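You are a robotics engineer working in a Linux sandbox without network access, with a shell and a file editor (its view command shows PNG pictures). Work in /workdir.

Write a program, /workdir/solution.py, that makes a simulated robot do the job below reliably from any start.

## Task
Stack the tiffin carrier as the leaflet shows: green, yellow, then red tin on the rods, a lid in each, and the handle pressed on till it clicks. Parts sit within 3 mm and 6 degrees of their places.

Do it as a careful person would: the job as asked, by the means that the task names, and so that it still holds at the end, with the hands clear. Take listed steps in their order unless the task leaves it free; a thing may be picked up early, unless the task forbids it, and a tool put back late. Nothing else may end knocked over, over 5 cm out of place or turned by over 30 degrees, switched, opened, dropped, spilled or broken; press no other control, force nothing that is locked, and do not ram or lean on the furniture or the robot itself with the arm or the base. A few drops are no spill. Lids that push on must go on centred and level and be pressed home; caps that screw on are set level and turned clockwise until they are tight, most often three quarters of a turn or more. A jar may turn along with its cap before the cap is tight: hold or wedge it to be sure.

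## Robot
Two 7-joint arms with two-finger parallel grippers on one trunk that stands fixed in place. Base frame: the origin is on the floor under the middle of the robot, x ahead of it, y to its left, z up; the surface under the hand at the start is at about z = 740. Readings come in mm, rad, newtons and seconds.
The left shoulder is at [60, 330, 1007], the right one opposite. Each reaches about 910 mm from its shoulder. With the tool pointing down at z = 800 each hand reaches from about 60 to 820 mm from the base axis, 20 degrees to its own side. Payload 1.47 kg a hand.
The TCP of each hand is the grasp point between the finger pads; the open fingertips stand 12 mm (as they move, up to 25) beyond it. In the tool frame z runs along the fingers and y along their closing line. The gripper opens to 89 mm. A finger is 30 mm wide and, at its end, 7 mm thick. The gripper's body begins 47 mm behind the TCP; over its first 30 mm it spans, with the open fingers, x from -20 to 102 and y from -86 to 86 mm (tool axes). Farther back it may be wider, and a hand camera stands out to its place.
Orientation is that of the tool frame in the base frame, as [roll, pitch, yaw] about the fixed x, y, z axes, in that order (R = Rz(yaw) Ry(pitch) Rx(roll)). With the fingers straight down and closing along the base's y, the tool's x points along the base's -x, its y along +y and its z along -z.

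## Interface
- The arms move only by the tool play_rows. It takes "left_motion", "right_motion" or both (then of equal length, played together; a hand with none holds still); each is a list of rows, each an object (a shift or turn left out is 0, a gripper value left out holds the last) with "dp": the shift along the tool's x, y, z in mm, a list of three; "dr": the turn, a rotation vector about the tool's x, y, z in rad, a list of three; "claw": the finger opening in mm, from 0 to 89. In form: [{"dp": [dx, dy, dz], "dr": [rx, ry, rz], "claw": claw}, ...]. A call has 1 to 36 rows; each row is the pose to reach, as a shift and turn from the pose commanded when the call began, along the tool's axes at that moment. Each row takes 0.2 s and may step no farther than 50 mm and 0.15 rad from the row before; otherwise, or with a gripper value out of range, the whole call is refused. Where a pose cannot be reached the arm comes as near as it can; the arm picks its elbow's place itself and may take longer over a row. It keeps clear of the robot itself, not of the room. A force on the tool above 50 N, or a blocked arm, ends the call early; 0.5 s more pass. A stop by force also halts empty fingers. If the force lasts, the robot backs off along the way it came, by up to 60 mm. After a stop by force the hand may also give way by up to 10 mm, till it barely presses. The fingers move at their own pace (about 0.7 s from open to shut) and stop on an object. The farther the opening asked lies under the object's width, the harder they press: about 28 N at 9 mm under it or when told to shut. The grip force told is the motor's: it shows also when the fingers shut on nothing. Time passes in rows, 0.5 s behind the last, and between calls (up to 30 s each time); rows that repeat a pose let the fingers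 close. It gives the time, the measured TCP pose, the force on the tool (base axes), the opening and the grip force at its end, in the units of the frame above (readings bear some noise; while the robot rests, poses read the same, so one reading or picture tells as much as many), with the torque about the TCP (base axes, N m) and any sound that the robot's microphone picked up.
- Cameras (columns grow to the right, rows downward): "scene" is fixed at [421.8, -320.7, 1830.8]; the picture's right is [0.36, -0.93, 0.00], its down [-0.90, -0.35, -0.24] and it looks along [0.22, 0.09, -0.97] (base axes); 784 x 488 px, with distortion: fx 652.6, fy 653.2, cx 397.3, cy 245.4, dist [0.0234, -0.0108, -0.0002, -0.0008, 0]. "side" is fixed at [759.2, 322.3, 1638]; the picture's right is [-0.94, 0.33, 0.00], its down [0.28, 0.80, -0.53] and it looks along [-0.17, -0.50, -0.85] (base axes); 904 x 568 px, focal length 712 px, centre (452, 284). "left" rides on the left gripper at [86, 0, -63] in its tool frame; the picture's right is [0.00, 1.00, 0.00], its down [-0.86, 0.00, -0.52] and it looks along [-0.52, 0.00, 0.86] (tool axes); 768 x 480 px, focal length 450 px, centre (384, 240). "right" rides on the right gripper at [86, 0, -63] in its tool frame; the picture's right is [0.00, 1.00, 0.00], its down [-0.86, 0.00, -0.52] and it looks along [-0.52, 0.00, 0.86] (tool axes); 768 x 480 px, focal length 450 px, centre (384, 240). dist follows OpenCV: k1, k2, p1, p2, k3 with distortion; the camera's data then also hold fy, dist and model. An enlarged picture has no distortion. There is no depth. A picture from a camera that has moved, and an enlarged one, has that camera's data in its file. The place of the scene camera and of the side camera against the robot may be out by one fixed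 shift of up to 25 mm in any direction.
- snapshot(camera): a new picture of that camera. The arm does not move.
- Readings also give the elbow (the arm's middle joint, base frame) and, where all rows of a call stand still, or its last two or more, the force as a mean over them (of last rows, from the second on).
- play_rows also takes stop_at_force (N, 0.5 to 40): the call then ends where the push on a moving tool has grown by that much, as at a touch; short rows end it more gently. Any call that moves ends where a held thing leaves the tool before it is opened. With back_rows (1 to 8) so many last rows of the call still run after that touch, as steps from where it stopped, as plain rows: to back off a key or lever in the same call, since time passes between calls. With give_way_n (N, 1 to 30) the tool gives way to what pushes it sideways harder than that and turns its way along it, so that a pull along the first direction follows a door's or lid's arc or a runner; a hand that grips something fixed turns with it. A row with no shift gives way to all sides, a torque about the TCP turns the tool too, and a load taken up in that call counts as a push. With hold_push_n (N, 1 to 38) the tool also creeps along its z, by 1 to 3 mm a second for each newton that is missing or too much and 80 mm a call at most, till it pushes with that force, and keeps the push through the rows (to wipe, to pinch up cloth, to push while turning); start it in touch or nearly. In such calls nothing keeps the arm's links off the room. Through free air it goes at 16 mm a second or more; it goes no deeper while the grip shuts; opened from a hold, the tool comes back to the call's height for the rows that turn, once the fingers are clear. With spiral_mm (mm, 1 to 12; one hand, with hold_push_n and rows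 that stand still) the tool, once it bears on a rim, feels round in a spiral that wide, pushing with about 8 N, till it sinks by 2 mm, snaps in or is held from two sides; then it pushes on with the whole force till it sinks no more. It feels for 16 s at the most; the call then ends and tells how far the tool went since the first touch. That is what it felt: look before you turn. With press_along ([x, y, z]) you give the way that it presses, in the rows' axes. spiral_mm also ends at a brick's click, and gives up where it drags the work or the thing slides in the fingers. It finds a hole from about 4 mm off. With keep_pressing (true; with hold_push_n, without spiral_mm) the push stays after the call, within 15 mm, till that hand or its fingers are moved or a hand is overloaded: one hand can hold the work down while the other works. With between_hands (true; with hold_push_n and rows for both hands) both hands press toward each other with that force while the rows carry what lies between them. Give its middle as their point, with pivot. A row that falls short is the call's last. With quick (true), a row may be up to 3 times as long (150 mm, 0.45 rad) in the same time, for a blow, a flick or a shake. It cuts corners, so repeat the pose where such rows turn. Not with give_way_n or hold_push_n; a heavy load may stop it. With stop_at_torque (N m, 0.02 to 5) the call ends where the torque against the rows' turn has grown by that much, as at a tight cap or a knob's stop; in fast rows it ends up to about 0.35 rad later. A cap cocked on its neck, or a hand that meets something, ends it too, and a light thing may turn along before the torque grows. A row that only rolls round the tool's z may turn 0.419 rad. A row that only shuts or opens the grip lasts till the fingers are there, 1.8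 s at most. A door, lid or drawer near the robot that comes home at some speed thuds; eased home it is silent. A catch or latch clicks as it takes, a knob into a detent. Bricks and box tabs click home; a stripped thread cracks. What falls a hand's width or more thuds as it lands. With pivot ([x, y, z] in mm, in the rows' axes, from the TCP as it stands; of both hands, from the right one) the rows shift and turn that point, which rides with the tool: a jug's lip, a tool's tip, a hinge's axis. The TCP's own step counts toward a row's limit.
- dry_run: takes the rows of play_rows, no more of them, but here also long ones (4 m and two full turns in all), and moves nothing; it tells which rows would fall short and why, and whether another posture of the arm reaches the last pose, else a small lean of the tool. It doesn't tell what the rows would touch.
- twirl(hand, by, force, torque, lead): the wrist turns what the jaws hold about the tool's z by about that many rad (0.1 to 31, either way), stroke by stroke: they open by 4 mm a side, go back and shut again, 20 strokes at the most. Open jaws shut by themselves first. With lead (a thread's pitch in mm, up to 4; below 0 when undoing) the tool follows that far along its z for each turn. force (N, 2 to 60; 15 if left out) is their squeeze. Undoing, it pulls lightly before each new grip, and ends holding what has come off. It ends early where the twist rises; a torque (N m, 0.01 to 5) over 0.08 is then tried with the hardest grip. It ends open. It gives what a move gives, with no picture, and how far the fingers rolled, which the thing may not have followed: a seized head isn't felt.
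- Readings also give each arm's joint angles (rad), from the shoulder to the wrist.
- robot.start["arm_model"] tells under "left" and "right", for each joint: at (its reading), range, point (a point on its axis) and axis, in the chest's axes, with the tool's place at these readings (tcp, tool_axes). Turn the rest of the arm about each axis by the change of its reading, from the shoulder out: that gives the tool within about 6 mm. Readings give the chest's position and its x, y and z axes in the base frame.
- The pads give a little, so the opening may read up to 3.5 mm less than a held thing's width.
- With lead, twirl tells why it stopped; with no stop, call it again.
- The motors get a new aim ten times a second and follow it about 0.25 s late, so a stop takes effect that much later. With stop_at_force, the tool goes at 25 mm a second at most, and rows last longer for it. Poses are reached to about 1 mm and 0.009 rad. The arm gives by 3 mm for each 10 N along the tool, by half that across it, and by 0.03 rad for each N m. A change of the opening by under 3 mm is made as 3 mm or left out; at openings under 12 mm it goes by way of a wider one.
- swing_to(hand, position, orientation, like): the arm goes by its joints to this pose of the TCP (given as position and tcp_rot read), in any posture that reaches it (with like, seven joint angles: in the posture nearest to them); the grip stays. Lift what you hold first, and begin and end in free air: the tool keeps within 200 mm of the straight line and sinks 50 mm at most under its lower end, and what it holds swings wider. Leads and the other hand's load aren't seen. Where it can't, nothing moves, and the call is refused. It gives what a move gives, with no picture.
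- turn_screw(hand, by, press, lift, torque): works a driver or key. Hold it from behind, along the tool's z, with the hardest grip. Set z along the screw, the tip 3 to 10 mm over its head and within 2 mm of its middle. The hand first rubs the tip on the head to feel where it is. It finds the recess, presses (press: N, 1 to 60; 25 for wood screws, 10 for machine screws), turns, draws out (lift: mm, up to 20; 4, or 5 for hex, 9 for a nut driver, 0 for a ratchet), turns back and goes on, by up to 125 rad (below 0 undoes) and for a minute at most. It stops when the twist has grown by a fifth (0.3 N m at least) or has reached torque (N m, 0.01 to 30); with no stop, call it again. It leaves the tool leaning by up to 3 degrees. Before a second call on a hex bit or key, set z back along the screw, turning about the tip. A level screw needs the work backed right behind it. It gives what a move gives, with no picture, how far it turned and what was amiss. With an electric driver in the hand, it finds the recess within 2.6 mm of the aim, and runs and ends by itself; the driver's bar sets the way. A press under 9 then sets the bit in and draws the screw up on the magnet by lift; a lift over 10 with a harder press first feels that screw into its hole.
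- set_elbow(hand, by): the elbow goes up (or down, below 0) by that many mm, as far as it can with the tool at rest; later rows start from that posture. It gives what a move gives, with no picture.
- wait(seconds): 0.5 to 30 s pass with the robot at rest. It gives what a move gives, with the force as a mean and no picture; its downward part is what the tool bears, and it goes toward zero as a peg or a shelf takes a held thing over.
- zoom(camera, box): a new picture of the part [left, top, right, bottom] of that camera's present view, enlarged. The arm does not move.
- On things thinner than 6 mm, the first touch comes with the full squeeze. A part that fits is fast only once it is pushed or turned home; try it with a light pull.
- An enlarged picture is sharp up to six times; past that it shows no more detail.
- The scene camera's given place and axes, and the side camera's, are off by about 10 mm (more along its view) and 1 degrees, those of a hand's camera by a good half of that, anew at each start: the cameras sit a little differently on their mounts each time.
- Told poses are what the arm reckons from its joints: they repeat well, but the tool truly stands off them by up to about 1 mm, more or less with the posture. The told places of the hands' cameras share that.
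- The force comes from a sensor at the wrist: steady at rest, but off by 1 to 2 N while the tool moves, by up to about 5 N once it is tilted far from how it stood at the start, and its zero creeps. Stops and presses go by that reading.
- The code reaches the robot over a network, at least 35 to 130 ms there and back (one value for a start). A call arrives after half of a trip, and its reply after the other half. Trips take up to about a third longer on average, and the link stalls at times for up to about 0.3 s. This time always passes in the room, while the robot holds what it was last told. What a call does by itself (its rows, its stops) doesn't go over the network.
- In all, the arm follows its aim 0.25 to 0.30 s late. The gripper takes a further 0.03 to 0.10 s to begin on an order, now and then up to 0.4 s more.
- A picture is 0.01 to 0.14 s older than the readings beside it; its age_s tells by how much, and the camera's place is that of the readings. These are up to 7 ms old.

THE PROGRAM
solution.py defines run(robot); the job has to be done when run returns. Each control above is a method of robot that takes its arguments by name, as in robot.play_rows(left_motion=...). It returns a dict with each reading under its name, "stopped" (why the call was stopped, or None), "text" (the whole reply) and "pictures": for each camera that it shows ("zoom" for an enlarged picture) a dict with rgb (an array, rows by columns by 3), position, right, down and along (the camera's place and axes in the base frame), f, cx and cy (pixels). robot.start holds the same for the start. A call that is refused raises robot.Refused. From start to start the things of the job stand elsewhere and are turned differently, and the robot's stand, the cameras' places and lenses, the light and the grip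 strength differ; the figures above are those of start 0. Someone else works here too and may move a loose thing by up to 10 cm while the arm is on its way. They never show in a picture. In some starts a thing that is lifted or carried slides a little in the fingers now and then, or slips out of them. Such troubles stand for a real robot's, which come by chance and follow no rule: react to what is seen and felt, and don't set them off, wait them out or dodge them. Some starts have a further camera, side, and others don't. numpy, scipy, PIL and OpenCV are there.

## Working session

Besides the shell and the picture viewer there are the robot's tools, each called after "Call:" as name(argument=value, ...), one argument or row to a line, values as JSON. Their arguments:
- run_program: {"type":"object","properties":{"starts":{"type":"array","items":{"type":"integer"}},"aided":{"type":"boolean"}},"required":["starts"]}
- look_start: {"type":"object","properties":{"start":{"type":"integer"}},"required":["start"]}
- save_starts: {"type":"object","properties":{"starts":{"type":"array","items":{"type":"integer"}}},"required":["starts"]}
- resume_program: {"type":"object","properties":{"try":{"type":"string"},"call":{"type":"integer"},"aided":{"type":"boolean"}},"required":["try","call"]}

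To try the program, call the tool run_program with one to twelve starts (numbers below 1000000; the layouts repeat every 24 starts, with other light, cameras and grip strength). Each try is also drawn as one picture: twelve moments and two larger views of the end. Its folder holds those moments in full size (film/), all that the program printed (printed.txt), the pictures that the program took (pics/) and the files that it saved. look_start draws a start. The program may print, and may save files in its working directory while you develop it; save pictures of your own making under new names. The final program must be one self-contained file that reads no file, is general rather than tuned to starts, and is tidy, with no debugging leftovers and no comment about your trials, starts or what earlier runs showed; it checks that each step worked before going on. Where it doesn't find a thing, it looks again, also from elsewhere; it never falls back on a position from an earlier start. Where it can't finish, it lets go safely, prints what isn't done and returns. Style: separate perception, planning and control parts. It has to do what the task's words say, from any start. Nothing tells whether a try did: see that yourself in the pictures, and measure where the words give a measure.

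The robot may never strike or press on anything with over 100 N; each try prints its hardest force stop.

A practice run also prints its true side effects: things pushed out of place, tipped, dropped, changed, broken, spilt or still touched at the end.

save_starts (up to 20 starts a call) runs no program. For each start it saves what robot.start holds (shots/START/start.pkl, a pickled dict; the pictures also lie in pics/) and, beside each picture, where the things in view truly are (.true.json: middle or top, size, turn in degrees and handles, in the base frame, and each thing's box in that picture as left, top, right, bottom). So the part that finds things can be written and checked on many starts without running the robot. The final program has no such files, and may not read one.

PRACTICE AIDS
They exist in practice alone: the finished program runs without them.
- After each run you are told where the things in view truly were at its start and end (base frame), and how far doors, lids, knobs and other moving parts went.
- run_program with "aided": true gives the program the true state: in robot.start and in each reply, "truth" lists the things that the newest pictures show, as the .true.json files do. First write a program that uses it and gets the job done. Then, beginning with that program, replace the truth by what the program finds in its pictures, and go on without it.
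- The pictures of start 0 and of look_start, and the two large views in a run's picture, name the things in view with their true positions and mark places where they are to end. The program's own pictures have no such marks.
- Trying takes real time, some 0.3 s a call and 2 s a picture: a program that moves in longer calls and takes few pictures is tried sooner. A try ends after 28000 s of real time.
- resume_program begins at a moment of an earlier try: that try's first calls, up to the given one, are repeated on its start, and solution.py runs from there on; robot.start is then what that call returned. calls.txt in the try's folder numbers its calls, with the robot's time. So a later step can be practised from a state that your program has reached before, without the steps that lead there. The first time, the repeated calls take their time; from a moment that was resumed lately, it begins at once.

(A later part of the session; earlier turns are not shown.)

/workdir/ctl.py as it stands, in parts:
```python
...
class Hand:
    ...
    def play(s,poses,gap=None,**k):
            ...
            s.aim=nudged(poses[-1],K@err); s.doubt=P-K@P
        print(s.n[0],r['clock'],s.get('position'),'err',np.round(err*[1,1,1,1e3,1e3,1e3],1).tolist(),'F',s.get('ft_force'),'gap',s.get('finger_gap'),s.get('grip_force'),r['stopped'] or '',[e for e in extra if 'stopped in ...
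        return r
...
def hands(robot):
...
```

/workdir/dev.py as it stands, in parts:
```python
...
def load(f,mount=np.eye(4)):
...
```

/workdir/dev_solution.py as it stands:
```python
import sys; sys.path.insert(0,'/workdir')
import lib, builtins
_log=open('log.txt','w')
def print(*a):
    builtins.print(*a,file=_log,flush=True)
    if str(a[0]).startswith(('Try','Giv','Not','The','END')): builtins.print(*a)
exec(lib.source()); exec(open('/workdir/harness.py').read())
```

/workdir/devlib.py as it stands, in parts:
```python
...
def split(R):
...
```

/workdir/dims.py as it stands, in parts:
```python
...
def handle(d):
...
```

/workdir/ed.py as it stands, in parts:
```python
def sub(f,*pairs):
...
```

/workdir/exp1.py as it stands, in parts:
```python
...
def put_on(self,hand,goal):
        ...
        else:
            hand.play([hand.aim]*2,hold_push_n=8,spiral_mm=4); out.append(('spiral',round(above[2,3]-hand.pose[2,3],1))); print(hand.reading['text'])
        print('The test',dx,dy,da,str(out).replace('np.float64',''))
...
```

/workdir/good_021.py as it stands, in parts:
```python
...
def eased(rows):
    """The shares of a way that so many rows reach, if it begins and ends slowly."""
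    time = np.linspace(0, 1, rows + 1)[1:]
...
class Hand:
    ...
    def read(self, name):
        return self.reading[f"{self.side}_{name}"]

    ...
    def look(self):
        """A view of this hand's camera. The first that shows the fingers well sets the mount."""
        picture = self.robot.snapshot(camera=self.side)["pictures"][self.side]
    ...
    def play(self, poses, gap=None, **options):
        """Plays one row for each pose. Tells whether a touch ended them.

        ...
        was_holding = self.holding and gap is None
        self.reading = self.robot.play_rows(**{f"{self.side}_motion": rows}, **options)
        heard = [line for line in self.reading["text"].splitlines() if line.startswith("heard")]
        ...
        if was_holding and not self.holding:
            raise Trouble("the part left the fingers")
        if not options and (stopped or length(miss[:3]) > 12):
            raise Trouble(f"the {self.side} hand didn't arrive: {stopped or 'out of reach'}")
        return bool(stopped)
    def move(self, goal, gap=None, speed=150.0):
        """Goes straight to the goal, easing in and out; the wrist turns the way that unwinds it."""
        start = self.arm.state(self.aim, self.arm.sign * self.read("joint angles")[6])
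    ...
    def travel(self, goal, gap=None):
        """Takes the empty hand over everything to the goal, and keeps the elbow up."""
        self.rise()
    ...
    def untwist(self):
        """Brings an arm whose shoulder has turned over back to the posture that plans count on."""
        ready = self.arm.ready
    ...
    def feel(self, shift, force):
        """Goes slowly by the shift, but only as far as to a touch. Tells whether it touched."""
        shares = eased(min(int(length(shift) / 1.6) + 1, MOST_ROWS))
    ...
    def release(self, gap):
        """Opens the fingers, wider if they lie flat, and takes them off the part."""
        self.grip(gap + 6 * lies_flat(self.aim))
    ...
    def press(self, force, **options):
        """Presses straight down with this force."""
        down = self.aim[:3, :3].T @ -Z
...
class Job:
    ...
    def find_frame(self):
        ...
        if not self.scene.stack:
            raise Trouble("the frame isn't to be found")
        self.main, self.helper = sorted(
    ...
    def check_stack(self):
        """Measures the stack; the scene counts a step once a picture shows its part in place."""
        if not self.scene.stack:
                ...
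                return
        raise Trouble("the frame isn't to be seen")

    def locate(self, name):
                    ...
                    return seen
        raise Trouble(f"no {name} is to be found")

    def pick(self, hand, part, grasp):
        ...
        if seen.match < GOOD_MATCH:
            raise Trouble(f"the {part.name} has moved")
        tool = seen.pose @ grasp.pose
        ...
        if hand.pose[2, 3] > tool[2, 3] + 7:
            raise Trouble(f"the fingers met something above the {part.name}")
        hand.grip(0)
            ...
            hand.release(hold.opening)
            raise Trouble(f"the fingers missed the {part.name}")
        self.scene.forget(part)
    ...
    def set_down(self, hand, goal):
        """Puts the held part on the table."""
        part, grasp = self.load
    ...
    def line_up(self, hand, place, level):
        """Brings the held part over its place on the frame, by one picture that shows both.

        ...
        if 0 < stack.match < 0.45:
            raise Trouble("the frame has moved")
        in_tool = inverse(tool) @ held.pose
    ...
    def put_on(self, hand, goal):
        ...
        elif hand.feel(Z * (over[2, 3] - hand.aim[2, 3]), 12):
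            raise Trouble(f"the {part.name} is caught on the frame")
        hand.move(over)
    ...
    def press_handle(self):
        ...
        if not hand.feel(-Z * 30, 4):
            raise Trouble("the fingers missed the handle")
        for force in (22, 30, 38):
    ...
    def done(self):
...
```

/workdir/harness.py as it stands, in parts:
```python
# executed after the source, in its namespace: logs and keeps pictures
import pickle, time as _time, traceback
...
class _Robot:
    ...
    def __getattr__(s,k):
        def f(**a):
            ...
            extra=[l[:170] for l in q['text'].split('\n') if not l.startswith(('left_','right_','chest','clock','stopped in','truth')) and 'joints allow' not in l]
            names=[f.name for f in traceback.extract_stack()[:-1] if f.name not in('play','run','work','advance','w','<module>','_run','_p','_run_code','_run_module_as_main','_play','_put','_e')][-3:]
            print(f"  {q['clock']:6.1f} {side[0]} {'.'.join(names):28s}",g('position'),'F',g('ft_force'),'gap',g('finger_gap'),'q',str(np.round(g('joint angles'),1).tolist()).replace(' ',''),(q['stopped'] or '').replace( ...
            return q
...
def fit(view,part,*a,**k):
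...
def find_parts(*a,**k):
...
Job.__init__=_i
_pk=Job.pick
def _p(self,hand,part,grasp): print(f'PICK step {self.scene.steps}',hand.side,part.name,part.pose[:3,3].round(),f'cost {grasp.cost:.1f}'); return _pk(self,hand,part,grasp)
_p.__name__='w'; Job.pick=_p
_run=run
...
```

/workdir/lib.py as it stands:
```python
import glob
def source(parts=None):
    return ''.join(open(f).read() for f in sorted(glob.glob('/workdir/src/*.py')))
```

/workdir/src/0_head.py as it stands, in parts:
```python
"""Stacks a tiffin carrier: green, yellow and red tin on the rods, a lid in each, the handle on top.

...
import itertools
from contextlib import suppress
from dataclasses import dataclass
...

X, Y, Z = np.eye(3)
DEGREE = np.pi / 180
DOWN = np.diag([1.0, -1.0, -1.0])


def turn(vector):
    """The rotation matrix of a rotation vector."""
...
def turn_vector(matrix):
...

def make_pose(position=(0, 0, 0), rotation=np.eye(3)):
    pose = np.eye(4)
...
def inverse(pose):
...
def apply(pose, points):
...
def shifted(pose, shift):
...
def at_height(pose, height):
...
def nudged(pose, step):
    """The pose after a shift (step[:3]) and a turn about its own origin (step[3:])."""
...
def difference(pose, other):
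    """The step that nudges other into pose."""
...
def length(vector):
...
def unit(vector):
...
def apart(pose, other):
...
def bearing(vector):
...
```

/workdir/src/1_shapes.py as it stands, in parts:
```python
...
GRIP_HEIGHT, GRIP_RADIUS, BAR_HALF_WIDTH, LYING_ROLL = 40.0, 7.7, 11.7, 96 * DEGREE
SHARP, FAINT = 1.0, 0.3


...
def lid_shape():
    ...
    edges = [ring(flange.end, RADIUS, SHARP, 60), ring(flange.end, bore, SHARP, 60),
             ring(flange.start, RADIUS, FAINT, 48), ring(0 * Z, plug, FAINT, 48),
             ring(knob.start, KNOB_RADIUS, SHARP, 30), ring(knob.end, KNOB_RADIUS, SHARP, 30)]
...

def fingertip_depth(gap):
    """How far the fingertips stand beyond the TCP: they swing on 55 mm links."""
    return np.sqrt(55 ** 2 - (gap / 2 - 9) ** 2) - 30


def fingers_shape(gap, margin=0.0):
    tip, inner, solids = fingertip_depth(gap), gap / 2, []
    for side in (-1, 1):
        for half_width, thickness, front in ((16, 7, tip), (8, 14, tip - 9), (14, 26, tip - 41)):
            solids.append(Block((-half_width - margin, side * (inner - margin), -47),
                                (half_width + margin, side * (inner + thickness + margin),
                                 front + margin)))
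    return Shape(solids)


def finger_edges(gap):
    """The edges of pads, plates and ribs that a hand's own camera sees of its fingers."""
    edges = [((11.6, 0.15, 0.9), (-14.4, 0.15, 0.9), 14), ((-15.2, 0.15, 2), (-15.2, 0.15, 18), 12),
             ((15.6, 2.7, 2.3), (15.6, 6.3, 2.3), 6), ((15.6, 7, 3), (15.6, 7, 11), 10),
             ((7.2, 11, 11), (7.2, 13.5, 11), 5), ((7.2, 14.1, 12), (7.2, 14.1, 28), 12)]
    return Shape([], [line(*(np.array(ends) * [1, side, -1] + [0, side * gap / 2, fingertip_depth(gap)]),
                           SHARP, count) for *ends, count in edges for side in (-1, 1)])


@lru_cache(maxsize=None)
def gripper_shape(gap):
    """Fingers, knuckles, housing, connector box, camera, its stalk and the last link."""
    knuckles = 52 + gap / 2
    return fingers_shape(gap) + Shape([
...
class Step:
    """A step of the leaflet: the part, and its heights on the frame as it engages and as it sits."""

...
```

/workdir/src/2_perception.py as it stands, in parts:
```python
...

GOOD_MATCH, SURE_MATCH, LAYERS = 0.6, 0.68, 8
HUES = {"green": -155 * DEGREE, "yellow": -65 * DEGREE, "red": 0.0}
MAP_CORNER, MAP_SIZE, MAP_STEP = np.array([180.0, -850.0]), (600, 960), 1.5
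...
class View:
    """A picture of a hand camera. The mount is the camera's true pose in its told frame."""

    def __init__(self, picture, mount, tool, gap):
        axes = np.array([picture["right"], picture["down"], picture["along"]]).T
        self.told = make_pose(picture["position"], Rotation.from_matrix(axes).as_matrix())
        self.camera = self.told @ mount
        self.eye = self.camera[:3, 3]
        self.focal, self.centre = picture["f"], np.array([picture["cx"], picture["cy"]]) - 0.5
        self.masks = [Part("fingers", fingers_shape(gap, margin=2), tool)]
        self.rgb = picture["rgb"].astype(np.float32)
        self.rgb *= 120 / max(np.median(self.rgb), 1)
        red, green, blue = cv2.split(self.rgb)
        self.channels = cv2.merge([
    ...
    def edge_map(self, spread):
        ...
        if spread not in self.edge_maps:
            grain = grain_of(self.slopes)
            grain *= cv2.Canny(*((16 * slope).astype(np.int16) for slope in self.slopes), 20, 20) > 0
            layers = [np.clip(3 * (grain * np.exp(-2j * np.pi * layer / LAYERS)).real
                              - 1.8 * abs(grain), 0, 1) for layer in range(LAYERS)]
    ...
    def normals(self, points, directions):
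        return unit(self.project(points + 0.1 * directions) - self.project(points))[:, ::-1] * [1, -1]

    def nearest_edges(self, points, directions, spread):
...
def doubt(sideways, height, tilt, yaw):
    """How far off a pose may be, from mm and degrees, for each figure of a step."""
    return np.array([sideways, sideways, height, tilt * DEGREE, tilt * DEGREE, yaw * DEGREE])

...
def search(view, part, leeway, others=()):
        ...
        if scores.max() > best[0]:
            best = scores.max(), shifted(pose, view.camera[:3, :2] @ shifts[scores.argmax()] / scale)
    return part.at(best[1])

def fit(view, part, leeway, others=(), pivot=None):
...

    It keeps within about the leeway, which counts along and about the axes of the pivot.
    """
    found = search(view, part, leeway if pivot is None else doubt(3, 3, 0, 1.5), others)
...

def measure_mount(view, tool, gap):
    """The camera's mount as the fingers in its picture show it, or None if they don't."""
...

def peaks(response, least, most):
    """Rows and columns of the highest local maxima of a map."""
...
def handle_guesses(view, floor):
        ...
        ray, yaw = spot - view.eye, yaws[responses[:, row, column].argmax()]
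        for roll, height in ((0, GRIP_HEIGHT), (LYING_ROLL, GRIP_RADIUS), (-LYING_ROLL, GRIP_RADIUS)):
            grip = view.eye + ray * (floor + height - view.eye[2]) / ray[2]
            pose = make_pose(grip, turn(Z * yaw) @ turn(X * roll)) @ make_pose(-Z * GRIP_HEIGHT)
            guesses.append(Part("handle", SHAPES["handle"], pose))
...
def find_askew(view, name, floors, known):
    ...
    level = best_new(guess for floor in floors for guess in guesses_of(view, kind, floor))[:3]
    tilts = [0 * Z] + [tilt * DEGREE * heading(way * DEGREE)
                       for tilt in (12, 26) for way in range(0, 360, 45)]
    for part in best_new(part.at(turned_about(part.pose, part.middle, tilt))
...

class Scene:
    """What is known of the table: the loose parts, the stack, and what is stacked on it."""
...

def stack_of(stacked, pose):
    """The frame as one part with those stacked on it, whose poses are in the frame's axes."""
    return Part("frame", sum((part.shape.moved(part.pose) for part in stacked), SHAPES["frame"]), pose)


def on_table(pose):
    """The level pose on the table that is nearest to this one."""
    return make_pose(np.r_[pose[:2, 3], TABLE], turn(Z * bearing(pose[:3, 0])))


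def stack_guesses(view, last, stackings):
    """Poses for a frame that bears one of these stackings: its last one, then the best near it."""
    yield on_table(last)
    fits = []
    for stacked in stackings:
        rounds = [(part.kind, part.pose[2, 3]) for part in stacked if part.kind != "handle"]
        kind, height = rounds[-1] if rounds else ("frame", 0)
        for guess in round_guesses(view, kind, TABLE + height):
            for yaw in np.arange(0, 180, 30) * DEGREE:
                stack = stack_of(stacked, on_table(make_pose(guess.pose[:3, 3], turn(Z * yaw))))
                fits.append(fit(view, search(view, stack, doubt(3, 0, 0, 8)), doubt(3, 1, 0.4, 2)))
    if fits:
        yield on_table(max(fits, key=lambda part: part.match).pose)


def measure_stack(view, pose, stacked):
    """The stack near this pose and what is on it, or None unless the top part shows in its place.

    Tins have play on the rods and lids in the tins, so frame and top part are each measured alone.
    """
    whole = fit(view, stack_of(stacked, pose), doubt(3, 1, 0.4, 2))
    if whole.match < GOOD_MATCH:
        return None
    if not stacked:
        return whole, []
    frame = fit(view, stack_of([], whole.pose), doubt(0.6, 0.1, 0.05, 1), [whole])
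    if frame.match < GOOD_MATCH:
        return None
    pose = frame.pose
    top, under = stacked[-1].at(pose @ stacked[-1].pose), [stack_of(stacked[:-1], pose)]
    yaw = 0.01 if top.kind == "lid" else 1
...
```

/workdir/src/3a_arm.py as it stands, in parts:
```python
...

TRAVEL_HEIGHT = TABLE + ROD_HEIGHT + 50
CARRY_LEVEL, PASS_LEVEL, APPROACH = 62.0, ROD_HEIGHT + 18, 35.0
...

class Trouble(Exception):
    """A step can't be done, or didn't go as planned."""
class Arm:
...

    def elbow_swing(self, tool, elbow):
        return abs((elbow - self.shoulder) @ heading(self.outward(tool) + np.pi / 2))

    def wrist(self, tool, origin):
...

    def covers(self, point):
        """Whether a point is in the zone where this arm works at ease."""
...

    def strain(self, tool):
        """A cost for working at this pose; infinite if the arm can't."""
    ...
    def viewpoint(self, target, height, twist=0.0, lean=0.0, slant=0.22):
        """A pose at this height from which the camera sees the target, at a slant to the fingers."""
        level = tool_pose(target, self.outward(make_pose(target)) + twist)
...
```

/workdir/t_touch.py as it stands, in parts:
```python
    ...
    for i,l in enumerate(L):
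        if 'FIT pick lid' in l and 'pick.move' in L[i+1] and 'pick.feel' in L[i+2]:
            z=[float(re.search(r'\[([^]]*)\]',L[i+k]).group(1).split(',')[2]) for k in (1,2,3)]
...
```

```bash
cd /workdir && sed -i "s/and 'pick.feel' in L\[i+2\]:/and 'pick.feel' in L[i+2] and 'pick.grip' in L[i+3]:/" t_touch.py && python t_touch.py; grep -h -A4 "FIT pick lid" runs/018_start{3,4,7}/log.txt | cut -c1-110 | head -30
```

```text
62
[-10.3    -3.854   0.1     1.      1.89    2.256   4.5  ] [-0.2   0.5   0.6   0.99  1.1 ] [764.8   767.266 767.6   767.9   780.11  913.7  ] 0.967741935483871
   FIT pick lid 0.22 moved [-2.5  1.6  4.1 -0.  -0.   0. ] vs truth [-7.4 61.5  4.6] yaw 0.0 tilt 1.1/0
Trying again, since the lid has moved.
   125.3 r travel.rise.move             [772.2, -233.7, 964.2] F [-0.1, -0.5, 0.3] gap 32.0 q [0.0,0.8,0.2,0.9
   127.9 r look_at.travel.move          [679.1, -51.2, 1060.2] F [0.0, -0.6, 0.4] gap 60.1 q [0.2,0.7,0.3,0.9,
LOOK 016_check_stack 
--
   FIT pick lid 0.89 moved [-1.1 -0.2 -0.5  0.  -1.  -0. ] vs truth [-0.3  0.7 -0.1] yaw 0.0 tilt 0.3/0
   142.5 r pick.move                    [780.8, -321.9, 798.0] F [0.4, -0.2, 0.0] gap 32.0 q [-0.1,0.9,0.2,1.2
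   145.5 r pick.feel                    [780.8, -321.2, 770.1] F [0.2, -0.2, 0.7] gap 32.0 q [-0.1,1.0,0.2,1.2
   146.8 r pick.move                    [780.8, -321.3, 771.2] F [0.1, -0.2, 0.3] gap 32.0 q [-0.1,1.0,0.2,1.2
   147.8 r pick.grip                    [780.9, -321.3, 771.2] F [0.2, -0.2, 0.3] gap 17.9 q [-0.1,1.0,0.2,1.2
--
   FIT pick lid 0.92 moved [-1.7 -0.3 -1.6  0.1 -0.   0. ] vs truth [-0.1  0.1  0.4] yaw 0.0 tilt 0.1/0
   251.6 r pick.move                    [704.5, 128.4, 800.0] F [0.2, 0.3, 0.1] gap 32.0 q [0.4,1.0,0.3,1.2,-0
   254.9 r pick.feel                    [704.9, 129.1, 771.3] F [0.4, 0.4, 0.9] gap 32.0 q [0.4,1.1,0.3,1.2,-0
   256.2 r pick.move                    [704.0, 127.9, 772.5] F [0.3, 0.3, 0.2] gap 32.0 q [0.4,1.1,0.3,1.2,-0
   257.3 r pick.grip                    [704.1, 128.0, 772.6] F [0.2, 0.2, 0.3] gap 17.9 q [0.4,1.1,0.3,1.2,-0
--
   FIT pick lid 0.91 moved [-0.6  0.3 -0.1 -0.1 -0.1 -0. ] vs truth [0.4 0.6 1.4] yaw 0.0 tilt 0.3/0
   279.2 l pick.move                    [683.1, 325.8, 798.0] F [0.1, 0.0, 0.5] gap 32.0 q [-0.0,0.7,0.0,1.5,-
   282.3 l pick.feel                    [682.2, 325.4, 768.7] F [0.1, 0.2, 1.4] gap 32.0 q [-0.0,0.7,0.0,1.6,-
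   283.5 l pick.move                    [682.0, 325.1, 769.9] F [0.1, 0.1, 0.5] gap 32.0 q [-0.0,0.7,0.0,1.6,-
   284.6 l pick.grip                    [682.1, 325.0, 769.9] F [0.2, 0.0, 0.6] gap 17.9 q [-0.0,0.7,0.0,1.6,-
--
   FIT pick lid 0.92 moved [-1.1  0.1 -0.3 -0.2 -0.1 -0. ] vs truth [0.1 0.2 1.2] yaw 0.0 tilt 0.3/0
   316.7 l pick.move                    [497.2, 148.2, 795.9] F [0.0, 0.1, 0.7] gap 32.0 q [0.2,0.3,0.2,2.2,-0
   319.7 l pick.feel                    [497.8, 148.4, 768.3] F [-0.2, 0.3, 1.0] gap 32.0 q [0.2,0.4,0.2,2.2,-
   321.0 l pick.move                    [497.4, 148.4, 769.4] F [-0.1, 0.0, 0.5] gap 32.0 q [0.2,0.4,0.2,2.2,-
   322.0 l pick.grip                    [497.5, 148.4, 769.4] F [0.1, 0.1, 0.5] gap 17.9 q [0.2,0.4,0.2,2.2,-0
--
```

```bash
cd /workdir && grep -h -o "'heard[^']*'" runs/01[6-9]*/log.txt runs/020*/log.txt | sed 's/[0-9.]\+/N/g' | sort | uniq -c; grep -h "press_handle" runs/018_start{3,4,7}/log.txt | cut -c1-100,130-260; cat t_stray.py t_plan.py t_det.py ed.py
```

```text
     26 'heard: snap'
     26 'heard: thud'
   642.1 r press_handle.travel.move     [705.9, -38.7, 987.4] F [-0.4, -0.6, 0.3] gap 0.0 q [0.4,0.8
   644.8 r press_handle.feel            [705.9, -38.6, 969.1] F [-0.5, -0.8, 0.8] gap 0.0 q [0.3,0.8d in row 10 (right hand): TOUCH 
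   647.0 r press_handle.press           [706.7, -38.1, 968.2] F [-7.1, -3.9, 21.1] gap 0.0 q [0.3,0.
   649.3 r press_handle.press           [706.9, -37.7, 967.9] F [-9.4, -4.9, 30.0] gap 0.0 q [0.3,0.ard: snap']
   652.4 r press_handle.feel            [706.3, -38.1, 974.2] F [-0.3, -0.5, 0.1] gap 0.0 q [0.4,0.8
   552.4 r press_handle.travel.move     [662.7, -182.1, 988.0] F [0.5, 0.0, 0.2] gap 0.0 q [-0.1,0.6
   554.9 r press_handle.feel            [663.3, -182.4, 968.6] F [0.3, 0.0, 0.8] gap 0.0 q [-0.1,0.6ed in row 9 (right hand): TOUCH 
   557.1 r press_handle.press           [663.6, -182.1, 967.4] F [-6.5, -2.5, 21.9] gap 0.0 q [-0.1,'heard: snap']
   560.1 r press_handle.feel            [663.4, -182.4, 985.2] F [0.4, 0.0, 0.2] gap 0.0 q [-0.1,0.6
   530.4 r press_handle.travel.move     [612.6, -112.1, 988.3] F [-0.6, 0.1, -0.1] gap 0.0 q [0.1,0.
   532.7 r press_handle.feel            [612.6, -111.9, 969.5] F [-0.5, 0.1, 0.4] gap 0.0 q [0.1,0.4d in row 9 (right hand): TOUCH 
   535.0 r press_handle.press           [613.4, -111.1, 968.6] F [-7.4, -2.9, 22.0] gap 0.0 q [0.1,0eard: snap']
   538.0 r press_handle.feel            [613.3, -112.1, 986.5] F [-0.4, -0.1, -0.5] gap 0.0 q [0.1,0
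from dev import *
from multiprocessing import Pool
def scene_from(v):
    q=v.q; sc=Scene(); mk=lambda n,p:Part(n,SHAPES[n.split()[-1]],p)
    sc.stacked=[mk(*a) for a in q['stacked']]; sc.loose=[mk(*a) for a in q['loose']]; sc.stack=stack_of(sc.stacked,q['stack']); return sc
def work(f):
    v=load(f); sc=scene_from(v); t0=time.time(); step=STEPS[sc.steps]
    top=step.entry if step.name=='lid' else step.seat
    p=find_askew(v,step.name,[TABLE+8,TABLE+40,TABLE+top],sc.loose+[s.at(sc.stack.pose@s.pose) for s in sc.stacked])
    s=f'{f[5:-12]} {step.name} {time.time()-t0:.1f}s '
    if p: t,d,dy=nearest_truth(p,v.q['truth']); s+=f"{p.match:.2f} {d.round(1)} {dy:.0f} tilt {np.arccos(p.pose[2,2])/DEGREE:.0f}/{t and t['tilt']}"
    return s
if __name__=='__main__':
    print('\n'.join(Pool(2).map(work,sorted(glob.glob(sys.argv[1])))))
from dev import *
from truthlib import truth
from multiprocessing import Pool
def scene_of(i,rng=None):
    sc=Scene()
    for t in truth(i):
        k=KIND.get(t['name'],'tin'); P=make_pose(t['centre'],turn(Z*t['yaw']*DEGREE)@turn(X*t['tilt']*DEGREE))@make_pose(-Z*MID[k])
        p=Part(t['name'] if k=='tin' else k,SHAPES[k],P)
        if k=='frame': sc.stack=p
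        else: sc.loose.append(p)
    return sc
def grow(sc):
    n=STEPS[sc.steps].name; sc.stacked.append(Part(n,SHAPES[n.split()[-1]],sc.next_place())); sc.stack=stack_of(sc.stacked,sc.stack.pose)
def work(i):
    sc=scene_of(i); arms=sorted([Arm('left'),Arm('right')],key=lambda a:length(a.shoulder-sc.stack.middle)); main=arms[0]; out=[f'{i} {main.side[0]} {sc.complete()}']; t0=time.time(); n=0
    while sc.steps<7 and n<16:
        n+=1; name=STEPS[sc.steps].name
        if not sc.named(name): out.append('NO '+name); grow(sc); continue
        part=min(sc.named(name),key=lambda p:length(p.middle-main.shoulder))
        try: plan=plan_transfer(*arms,part,sc)
        except Trouble: out.append('FAIL '+name+str(part.middle.round())); sc.forget(part); grow(sc); continue
        arm,direct,total=plan.arm,plan.stacks,plan.cost; plan=plan.grasp,plan.goal
        g,goal=plan; sc.forget(part)
        tool=(at_height(goal,TABLE+PASS_LEVEL) if direct else goal)@g.pose; tool=tool if tool[2,2]<-.7 else tool_pose(tool[:3,3],yaw_and_lean(tool)[0]); r=plan_route(arm,part,g,tool,staging_points(arm,sc.stack) if direct else [(goal[:3,3],0)],sc.others())
        lv=[round(part.at(t@inverse(g.pose)).points[:,2].min()-740) for t in r[::2]]
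        out.append(f"{name[0]}{'' if direct else '>'+arm.side[0].upper()}{g.cost:.1f}/{total:.0f}{'' if max(lv)<70 else lv}{'*'*(len(lv)-1)}")
        if direct: grow(sc)
        else: sc.loose.append(part.at(make_pose(np.r_[goal[:2,3],740],turn(Z*bearing(goal[:3,0]))) if goal[2,2]>.7 else goal))
    return ' '.join(out)+f' {time.time()-t0:.0f}s'
if __name__=='__main__':
    for r in Pool(2).map(work,range(24)): print(r)
from dev import *
from multiprocessing import Pool
from truthlib import truth
def work(d):
    T=truth(int(d.split('start')[1])%24); M={}; out=[]; vis=[]
    for f in sorted(glob.glob(d+'/*.pkl')):
        v=load(f); side=v.q['side']
        if side not in M: M[side]=measure_mount(v,v.q['tool'],v.q['gap'])
        v=load(f,M[side])
        for p in find_parts(v):
            t,e,dy=nearest_truth(p,T)
            ok=length(e[:2])<15 and abs(dy)<4 and (p.kind!='handle' or abs(np.arccos(p.pose[2,2])/DEGREE-t['tilt'])<20)
            out.append((f,p.kind,colour_of(v,p) if p.kind=='tin' else 0,ok,p.match,p.pose,e,dy,v.shows(p.points).mean(),t['name'],tuple(t['centre'])))
        for t in T:
            k=KIND.get(t['name'],'tin'); P=make_pose(t['centre'],turn(Z*t['yaw']*DEGREE)@turn(X*t['tilt']*DEGREE))@make_pose(-Z*MID[k])
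            vis.append((f,t['name'],tuple(t['centre']),v.shows(apply(P,SHAPES[k].points)).mean()))
    return out,vis
if __name__=='__main__':
    R=Pool(2).map(work,sorted(glob.glob('runs/013_*')))
    pickle.dump(R,open('det.pkl','wb'))
    O=[o for r in R for o in r[0]]; V=[o for r in R for o in r[1]]
    for name in ('green tin','yellow tin','red tin','tin lid','tiffin frame','tiffin handle'):
        b=sorted((round(max([o[4] for o in O if o[0]==f and o[10]==c and o[3]],default=0),2),f[9:-4]) for f,n,c,s in V if n==name and s>.8)
        print(name,len(b),'median',b[len(b)//2][0],[(float(a),c) for a,c in b[:4]])
        E=np.array([np.r_[o[6],o[7],o[5][:2,2]/DEGREE] for o in O if o[3] and o[9]==name]); print('   err mean',E.mean(0),'sd',E.std(0),'max',abs(E).max(0))
        if name.endswith(' tin'): C=np.array([o[2] for o in O if o[3] and o[9]==name]); print('   colour',C.min(0),C.mean(0),C.max(0))
    for kind in ('tin','lid','frame','handle'):
        b=sorted(((round(o[4],2),o[0][9:-4],round(o[8],1),round(o[5][2,3]),round(length(o[6][:2])),round(o[7])) for o in O if o[1]==kind and not o[3]),reverse=True)
        print('FALSE',kind,len(b),[tuple(float(x) if not isinstance(x,str) else x for x in a) for a in b[:8]])
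def sub(f,*pairs):
    f='/workdir/src/'+f+'.py'; s=open(f).read()
    for a,b in pairs:
        if isinstance(a,tuple): i=s.index(a[0]); j=s.index(a[1],i) if a[1] else len(s); s=s[:i]+b+s[j:]
        else: assert a in s,(f,a); s=s.replace(a,b)
    open(f,'w').write(s)
```

```bash
cd /workdir && python t_stray.py 'runs/0[12]*/*dropped.pkl' > /tmp/a.txt; sed -i 's/for tilt in (12, 26) for way/for tilt in (12, 26, 40) for way/' src/2_perception.py && python t_stray.py 'runs/0[12]*/*dropped.pkl' > /tmp/b.txt; wc -l /tmp/a.txt; diff <(sed 's/ [0-9.]*s / /' /tmp/a.txt) <(sed 's/ [0-9.]*s / /' /tmp/b.txt); grep -v tilt /tmp/b.txt; grep -h "The drop" runs/020_start20/log.txt
```

```text
56 /tmp/a.txt
019_start1/026 yellow tin 2.2s 
019_start1/027 yellow tin 2.4s 
019_start1/028 yellow tin 2.8s 
019_start16/030 yellow tin 1.9s 
019_start16/031 yellow tin 2.3s 
019_start5/023 lid 1.5s 
019_start6/014 lid 1.7s 
019_start6/015 lid 1.6s 
020_start20/026 yellow tin 2.4s 
020_start5/078 handle 2.9s 
020_start5/083 handle 3.1s 
020_start9/039 lid 1.4s 
The drop: yellow tin 2 [([-225, 261, 23], 138, 0)]
The drop: yellow tin 2 [([16, -91, 50], -7, 41)]
```

```bash
cd /workdir && grep -h "The drop" runs/019_start{1,16,5,6}/log.txt runs/020_start5/log.txt; python sv.py 3 500 019_start1/026 019_start16/030 020_start20/026 019_start5/023 019_start6/014 020_start9/039
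```

```text
The drop: green tin 0 plain
The drop: yellow tin 2 [([-21.0, 8.0, 103.0], 'yaw', 122, 'tilt', 69)]
The drop: lid 1 plain
The drop: yellow tin 2 [([121.0, 12.0, 25.0], 'yaw', 43, 'tilt', 3)]
The drop: lid 3 plain
The drop: lid 1 [([-4.0, -9.0, 67.0], 'yaw', -21, 'tilt', 87)]
The drop: green tin 0 [([60, -100, 24], -45, 0)]
The drop: green tin 0 [([-2, -15, 29], -5, 0)]
The drop: lid 5 [([-2, 5, 155], -36, 15)]
The drop: handle 6 [([-5, -88, 24], -179, 0)]
The drop: handle 6 [([-54, -89, 10], 128, 96)]
The drop: handle 6 [([-16, -26, 179], -178, 0)]
```

View /workdir/pics/m.png

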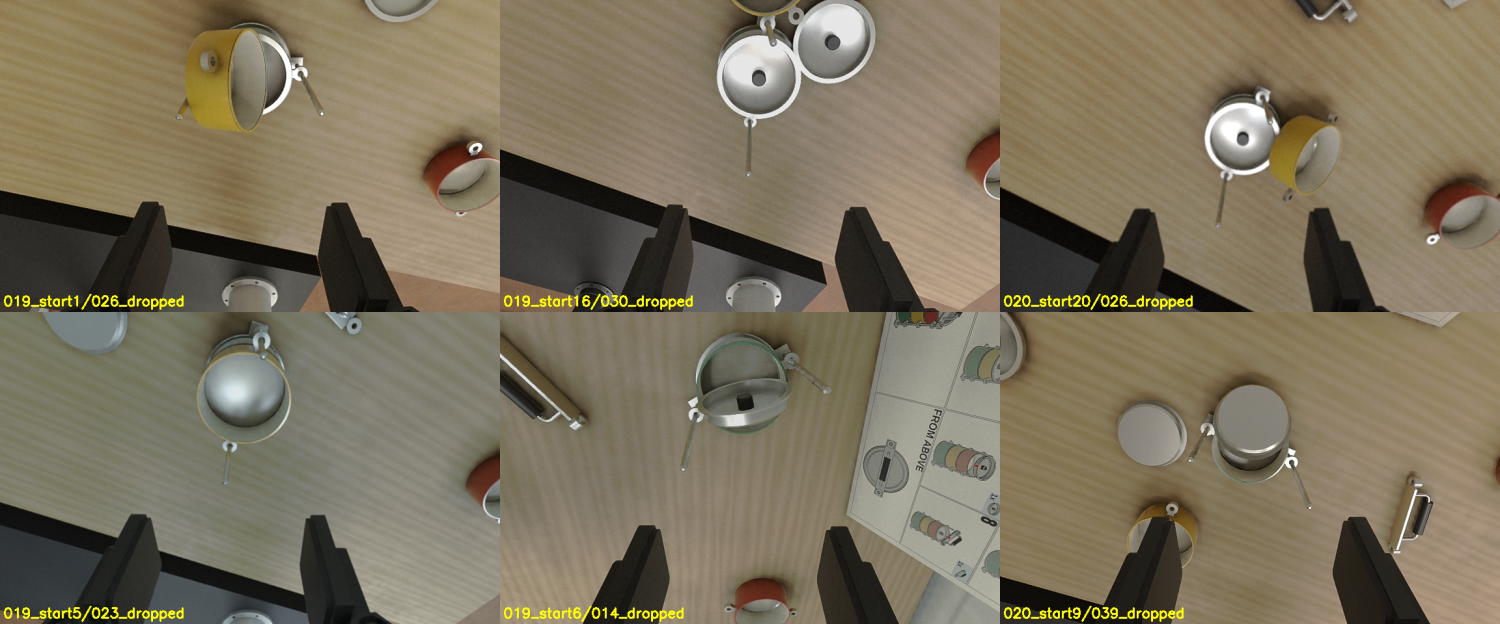

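```bash
cd /workdir && sed -i 's/for tilt in (12, 26, 40) for way/for tilt in (12, 26) for way/' src/2_perception.py && cp -r src src_021 && python - <<'E'
import pickle,glob,numpy as np
P=[pickle.load(open(f,'rb')) for f in glob.glob('shots/*/start.pkl')]
C=np.array([p['chest position'] for p in P]); print(len(P),C.min(0),C.max(0)); A=np.array([p['chest axes'] for p in P]); print(abs(A-np.eye(3)).max())
for s in ('left','right'):
    C=np.array([p[s+'_position'] for p in P]); print(C.min(0),C.max(0))
E
python -c "import pyflakes" ; python -c "import pycodestyle"; python -c "import lib;s=lib.source().split('\n');print(sum(len(l)>100 for l in s))"; cat dev.py | head -40
```

```text
24 [-1.0000e-01 -2.0000e-01  1.0068e+03] [2.0000e-01 3.0000e-01 1.0071e+03]
0.0002
[374.4  37.2 988.9] [ 565.9  542.2 1094.5]
[ 325.3 -630.1 1000.3] [ 463.8 -108.1 1095. ]
29
import sys,glob,pickle,time,json
sys.path.insert(0,'/workdir')
import lib
exec(lib.source())
np.set_printoptions(precision=2,suppress=True,linewidth=200)
cv2.setNumThreads(1)
def load(f,mount=np.eye(4)):
    q=pickle.load(open(f,'rb'))
    if 'read' in q:
        r,s=q['read'],q['cam']; q['side']=s; q['tool']=make_pose(r[s+'_position'],Rotation.from_euler('xyz',r[s+'_tcp_rot']).as_matrix()); q['gap']=r[s+'_finger_gap']
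    v=View(q['pic'],q.get('mount',mount),q['tool'],q['gap']); v.q=q; v.file=f; return v
KIND={'tin lid':'lid','tiffin frame':'frame','tiffin handle':'handle'}
MID={'tin':24,'lid':8.3,'frame':87,'handle':24}
def nearest_truth(p,T):
    c=apply(p.pose,[0,0,MID[p.kind]])
    T=[t for t in T if KIND.get(t['name'],'tin')==p.kind]
    if not T: return None,np.full(3,999.),0
    t=min(T,key=lambda t:length(c-t['centre']))
    dy=0 if p.kind=='lid' else (bearing(p.pose[:3,0])/DEGREE-t['yaw']+90)%180-90
    return t,c-t['centre'],dy
def draw(v,parts,others=(),zoom=None,text=''):
    im=np.clip(v.rgb[:,:,::-1],0,255).astype(np.uint8).copy(); M=np.array([[1.,0,0],[0,1,0]])
    if zoom is not None:
        uv=v.project(visible_edges(v,zoom,())[0]); c=(uv.min(0)+uv.max(0))/2; s=min(np.array([730,450])/np.ptp(uv,axis=0)); M=np.array([[s,0,384-s*c[0]],[0,s,240-s*c[1]]])
        im=cv2.warpAffine(im,M,(768,480),flags=cv2.INTER_CUBIC)
    for p in parts:
        P,D,W=visible_edges(v,p,[o for o in others if o is not p])
        if not len(P): continue
        sc=np.median(v.focal/apply(inverse(v.camera),P)[:,2])
        f=v.nearest_edges(P,D,max(.8,.35*sc))[2]; uv=v.project(P)@M[:,:2].T+M[:,2]
        for u,w,k in zip(uv,W,f): cv2.circle(im,tuple(np.round(u*16).astype(int)),24 if w==1 else 12,(0,255,0) if k>.5 else (0,0,255),-1,cv2.LINE_AA,4)
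        cv2.putText(im,f'{p.name} {p.match:.2f}',tuple(uv.mean(0).astype(int)),0,.7,(255,255,0),2)
    cv2.putText(im,'/'.join(v.file.split('/')[-2:])[:-4]+' '+text,(5,470),0,.7,(0,255,255),2)
    return im
def show(ims,cols=3,w=640):
    from mont import mont
    mont(ims,'/workdir/pics/m.png',cols,w,int(w*.625))
def ld(f,M={}):
    if not M: M.update(pickle.load(open('/workdir/fmounts.pkl','rb')))
    v=load(f); return load(f,M[f.rsplit('/',1)[0],v.q['side']])Traceback (most recent call last):
  File "<string>", line 1, in <module>
    import pyflakes
ModuleNotFoundError: No module named 'pyflakes'
Traceback (most recent call last):
  File "<string>", line 1, in <module>
    import pycodestyle
ModuleNotFoundError: No module named 'pycodestyle'
```

```bash
cd /workdir && cat > src/4_control.py <<'E'
# ========================================================================================== control

ROW_SECONDS, MOST_ROWS = 0.2, 36
SPEED, SLOW_SPEED, FEELING_SPEED, TURN_SPEED = 150.0, 60.0, 8.0, 0.45
LIGHT_TOUCH, FIRM_TOUCH, CLICK_FORCES = 4, 12, (22, 30, 38)
SEATING_TRIES, CLOSE_LOOKS = 3, 5
LOOKOUTS = [(540, 150), (770, 150), (770, -330), (540, -330), (650, -60), (430, -100), (650, -560),
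            (430, -520), (850, -120), (650, 380), (430, 330)]


def eased(rows):
    """The shares of a way that so many rows reach, if it begins and ends slowly."""
    time = np.linspace(0, 1, rows + 1)[1:]
    return time * time * (3 - 2 * time)


class Hand:
    """One arm with its gripper and camera. The aim is the pose that it was last sent to."""

    READING_VARIANCE = np.diag([0.5 ** 2] * 3 + [0.003 ** 2] * 3)
    ELBOW_UP = [0.0, 0.05, 0.0, 1.9, 0.0, 1.2, 0.0]

    def __init__(self, robot, side):
        self.robot, self.side, self.arm = robot, side, Arm(side)
        self.reading, self.mount, self.clicked = robot.start, None, False
        self.aim, self.aim_variance = self.pose, self.READING_VARIANCE

    def read(self, name):
        return self.reading[f"{self.side}_{name}"]

    @property
    def pose(self):
        return make_pose(self.read("position"),
                         Rotation.from_euler("xyz", self.read("tcp_rot")).as_matrix())

    @property
    def gap(self):
        return self.read("finger_gap")

    @property
    def holding(self):
        return self.gap > 1.5 and self.read("grip_force") > 8

    def look(self):
        """A view of this hand's camera. The first that shows the fingers well sets the mount."""
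        picture = self.robot.snapshot(camera=self.side)["pictures"][self.side]
        if self.mount is None:
            self.mount = measure_mount(picture, self.pose, self.gap)
        fingers = Part("fingers", fingers_shape(self.gap, margin=2), self.pose)
        return View(picture, self.mount, [fingers])

    def reset_aim(self):
        self.aim, self.aim_variance = self.pose, self.READING_VARIANCE

    def track_aim(self, goal):
        """Rows count from the aim, which the robot doesn't tell: a Kalman filter estimates it."""
        lever = np.eye(6)
        lever[:3, 3:] = np.cross(np.eye(3), goal[:3, 3] - self.aim[:3, 3]).T
        variance = lever @ self.aim_variance @ lever.T + 0.01 * self.READING_VARIANCE
        gain = variance @ np.linalg.inv(variance + self.READING_VARIANCE)
        self.aim = nudged(goal, gain @ difference(self.pose, goal))
        self.aim_variance = variance - gain @ variance

    def play(self, poses, gap=None, **options):
        """Plays one row for each pose. Tells whether a touch ended them."""
        steps = [inverse(self.aim) @ pose for pose in poses]
        rows = [{"dp": step[:3, 3].tolist(), "dr": turn_vector(step).tolist()} for step in steps]
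        if gap is not None:
            rows[0]["claw"] = float(gap)
        was_holding = self.holding and gap is None
        self.reading = self.robot.play_rows(**{f"{self.side}_motion": rows}, **options)
        heard = [text for text in self.reading["text"].splitlines() if text.startswith("heard")]
        self.clicked |= any(sound in text for text in heard for sound in ("snap", "click"))
        stopped, miss = self.reading["stopped"], length(self.pose[:3, 3] - poses[-1][:3, 3])
        if stopped or miss > 3 or "hold_push_n" in options:
            self.reset_aim()
        else:
            self.track_aim(poses[-1])
        if was_holding and not self.holding:
            raise Trouble("the part left the fingers")
        if not options and (stopped or miss > 12):
            raise Trouble(f"the {self.side} hand didn't arrive: {stopped or 'out of reach'}")
        return bool(stopped)

    def move(self, goal, gap=None, speed=SPEED):
        """Goes straight to the goal, easing in and out; the wrist turns the way that unwinds it."""
        start = self.arm.state(self.aim, self.arm.sign * self.read("joint angles")[6])
        end = self.arm.state(goal)
        way = end - start
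        seconds = max(length(way[:3]) / speed, (abs(way[3]) + length(way[4:])) / TURN_SPEED)
        rows = int(seconds / ROW_SECONDS) + 3
        calls = -(-rows // MOST_ROWS)
        for call in range(calls):
            self.play(between(start, end, (call + eased(rows // calls)) / calls), gap)

    def rise(self):
        """Goes up till the fingers are above everything; where it has to lean, a little first."""
        height = self.aim[2, 3]
        if height < TRAVEL_HEIGHT - 50 and not self.arm.reaches(at_height(self.aim, TRAVEL_HEIGHT)):
            self.move(self.arm.within_reach(shifted(self.aim, Z * LIFT)))
        if height < TRAVEL_HEIGHT - 5:
            self.move(self.arm.within_reach(at_height(self.aim, TRAVEL_HEIGHT)))

    def travel(self, goal, gap=None):
        """Takes the empty hand over everything to the goal, and keeps the elbow up."""
        self.rise()
        if abs(self.read("joint angles")[2]) > 1.7:
            self.untwist()
        self.move(goal, gap)
        if self.arm.elbow_swing(self.aim, self.read("elbow")) > 60:
            with suppress(self.robot.Refused):
                self.reading = self.robot.set_elbow(hand=self.side, by=200)

    def untwist(self):
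        """Brings an arm whose shoulder has turned over back to the posture that plans count on."""
        ready = self.arm.ready
        self.move(ready)
        with suppress(self.robot.Refused):
            self.reading = self.robot.swing_to(
                hand=self.side, position=ready[:3, 3].tolist(), like=self.ELBOW_UP,
                orientation=Rotation.from_matrix(ready[:3, :3]).as_euler("xyz").tolist())
            self.reset_aim()

    def park(self):
        if length(difference(self.aim, self.arm.park)) > 10:
            self.travel(self.arm.park)

    def feel(self, shift, force=LIGHT_TOUCH):
        """Goes slowly by the shift, but only as far as to a touch. Tells whether it touched."""
        rows = min(int(length(shift) / FEELING_SPEED / ROW_SECONDS) + 1, MOST_ROWS)
        return self.play([shifted(self.aim, shift * share) for share in eased(rows)],
                         stop_at_force=force)

    def grip(self, gap):
        self.play([self.aim], gap)

    def release(self, gap):
        """Opens the fingers, wider if they lie flat, and takes them off the part."""
        self.grip(min(gap + 6 * lies_flat(self.aim), WIDEST_GAP))
        self.move(self.arm.within_reach(backed_off(self.aim, APPROACH)), speed=SLOW_SPEED)
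        self.rise()

    def press(self, force, **options):
        """Presses straight down with this force."""
        down = self.aim[:3, :3].T @ -Z
        self.play([self.aim] * 8, hold_push_n=force, press_along=down.tolist(), **options)


class Hands:
    """Both hands. The main one stacks; the helper passes it the parts that it can't take."""

    def __init__(self, robot):
        self.main, self.helper = Hand(robot, "right"), Hand(robot, "left")

    def __iter__(self):
        return iter((self.main, self.helper))

    def choose_main(self, point):
        self.main, self.helper = sorted(self, key=lambda hand: length(hand.arm.shoulder - point))

    def use(self, arm):
        """The hand of this arm, once the other one is out of its way."""
        other, hand = sorted(self, key=lambda hand: hand.arm is arm)
        other.park()
        return hand


class Scout:
    """Takes the hands' cameras where they are needed, to keep the scene up to date."""

    def __init__(self, hands, scene):
        self.hands, self.scene = hands, scene
        self.survey_leans = deque([35 * DEGREE, 15 * DEGREE])
        self.stack_views = deque([(1060, 0.0), (1060, 0.9), (1120, -0.9)])

    def look_at(self, target, height, **how):
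        hand = self.hands.use(next(hand.arm for hand in self.hands if hand.arm.faces(target)))
        hand.travel(hand.arm.viewpoint(target, height, **how), gap=60)
        return hand.look()

    def survey(self, enough):
        """Looks over the table till enough is found, first where a part was last seen.

        If that is in vain, later looks are taken from other places.
        """
        near, lookouts = self.scene.last_seen, LOOKOUTS
        if near is not None:
            lookouts = sorted([near[:2], *LOOKOUTS], key=lambda spot: length(near[:2] - spot))
        for spot in lookouts:
            if enough():
                return
            self.scene.note_parts(
                self.look_at(np.r_[spot, TABLE], 1070, lean=self.survey_leans[0], slant=0.52))
        self.survey_leans.rotate(-1)
        self.stack_views.rotate(-1)

    def find_frame(self):
        self.survey(self.scene.complete)
        if not self.scene.stack:
            raise Trouble("the frame isn't to be found")
        self.hands.choose_main(self.scene.stack.middle)

    def check_stack(self):
        """Measures the stack; the scene counts a step once a picture shows its part in place."""
        if not self.scene.stack:
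            self.find_frame()
        for height, twist in self.stack_views:
            target = apply(self.scene.stack.pose, Z * 130)
            if self.scene.note_stack(self.look_at(target, height, twist=twist, slant=0.33)):
                return
        raise Trouble("the frame isn't to be seen")

    def locate(self, name):
        """A loose part of this name as a close look shows it now; one on the stack goes first."""
        for _ in range(CLOSE_LOOKS):
            self.survey(lambda: not self.scene.lacks(name))
            if not self.scene.named(name):
                break
            part = min(self.scene.named(name), key=lambda part: (
                not self.scene.at_stack(part), length(part.middle - self.hands.main.arm.shoulder)))
            self.scene.forget(part)
            view = self.look_at(part.middle, max(TRAVEL_HEIGHT, part.middle[2] + 150))
            for seen in self.scene.note_parts(view):
                if seen.name == name and length(seen.middle - part.middle) < 45:
                    return seen
        raise Trouble(f"no {name} is to be found")


@dataclass
class Load:
    """A part, as it lay, that a hand has taken by a grasp."""

    hand: Hand
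    part: Part
    grasp: Grasp

    def held_at(self, tool):
        return self.part.at(tool @ inverse(self.grasp.pose))


class Handler:
    """Takes, carries and places parts."""

    def __init__(self, hands, scene):
        self.hands, self.scene, self.load = hands, scene, None

    def pick(self, arm, part, grasp):
        """Grips the part, after a last look from right above it."""
        hand, hold = self.hands.use(arm), HOLDS[part.kind]
        near = backed_off(part.pose @ grasp.pose, APPROACH)
        hand.travel(arm.within_reach(at_height(near, max(near[2, 3], TRAVEL_HEIGHT))), hold.opening)
        hand.move(near)
        part = measure_part(hand.look(), part, [self.scene.stack])
        if part.match < GOOD_MATCH:
            raise Trouble(f"the {part.name} has moved")
        tool = part.pose @ grasp.pose
        hand.move(backed_off(tool, APPROACH - 8))
        deepest = backed_off(tool, -7) if grasp.floor_gap else tool
        hand.feel(deepest[:3, 3] - hand.aim[:3, 3])
        if hand.pose[2, 3] > tool[2, 3] + 7:
            raise Trouble(f"the fingers met something above the {part.name}")
        if grasp.floor_gap:
            hand.move(shifted(hand.aim, Z * grasp.floor_gap))
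        hand.grip(0)
        if not hand.holding or abs(hand.gap - hold.width) > 2.5:
            hand.release(hold.opening)
            raise Trouble(f"the fingers missed the {part.name}")
        self.scene.forget(part)
        self.load = Load(hand, part, grasp)

    def carry(self, turned, ends):
        """Takes the held part to one of the ends, and turns the tool like this pose on the way."""
        hand, grasp, held = self.load.hand, self.load.grasp, self.load.held_at(self.load.hand.aim)
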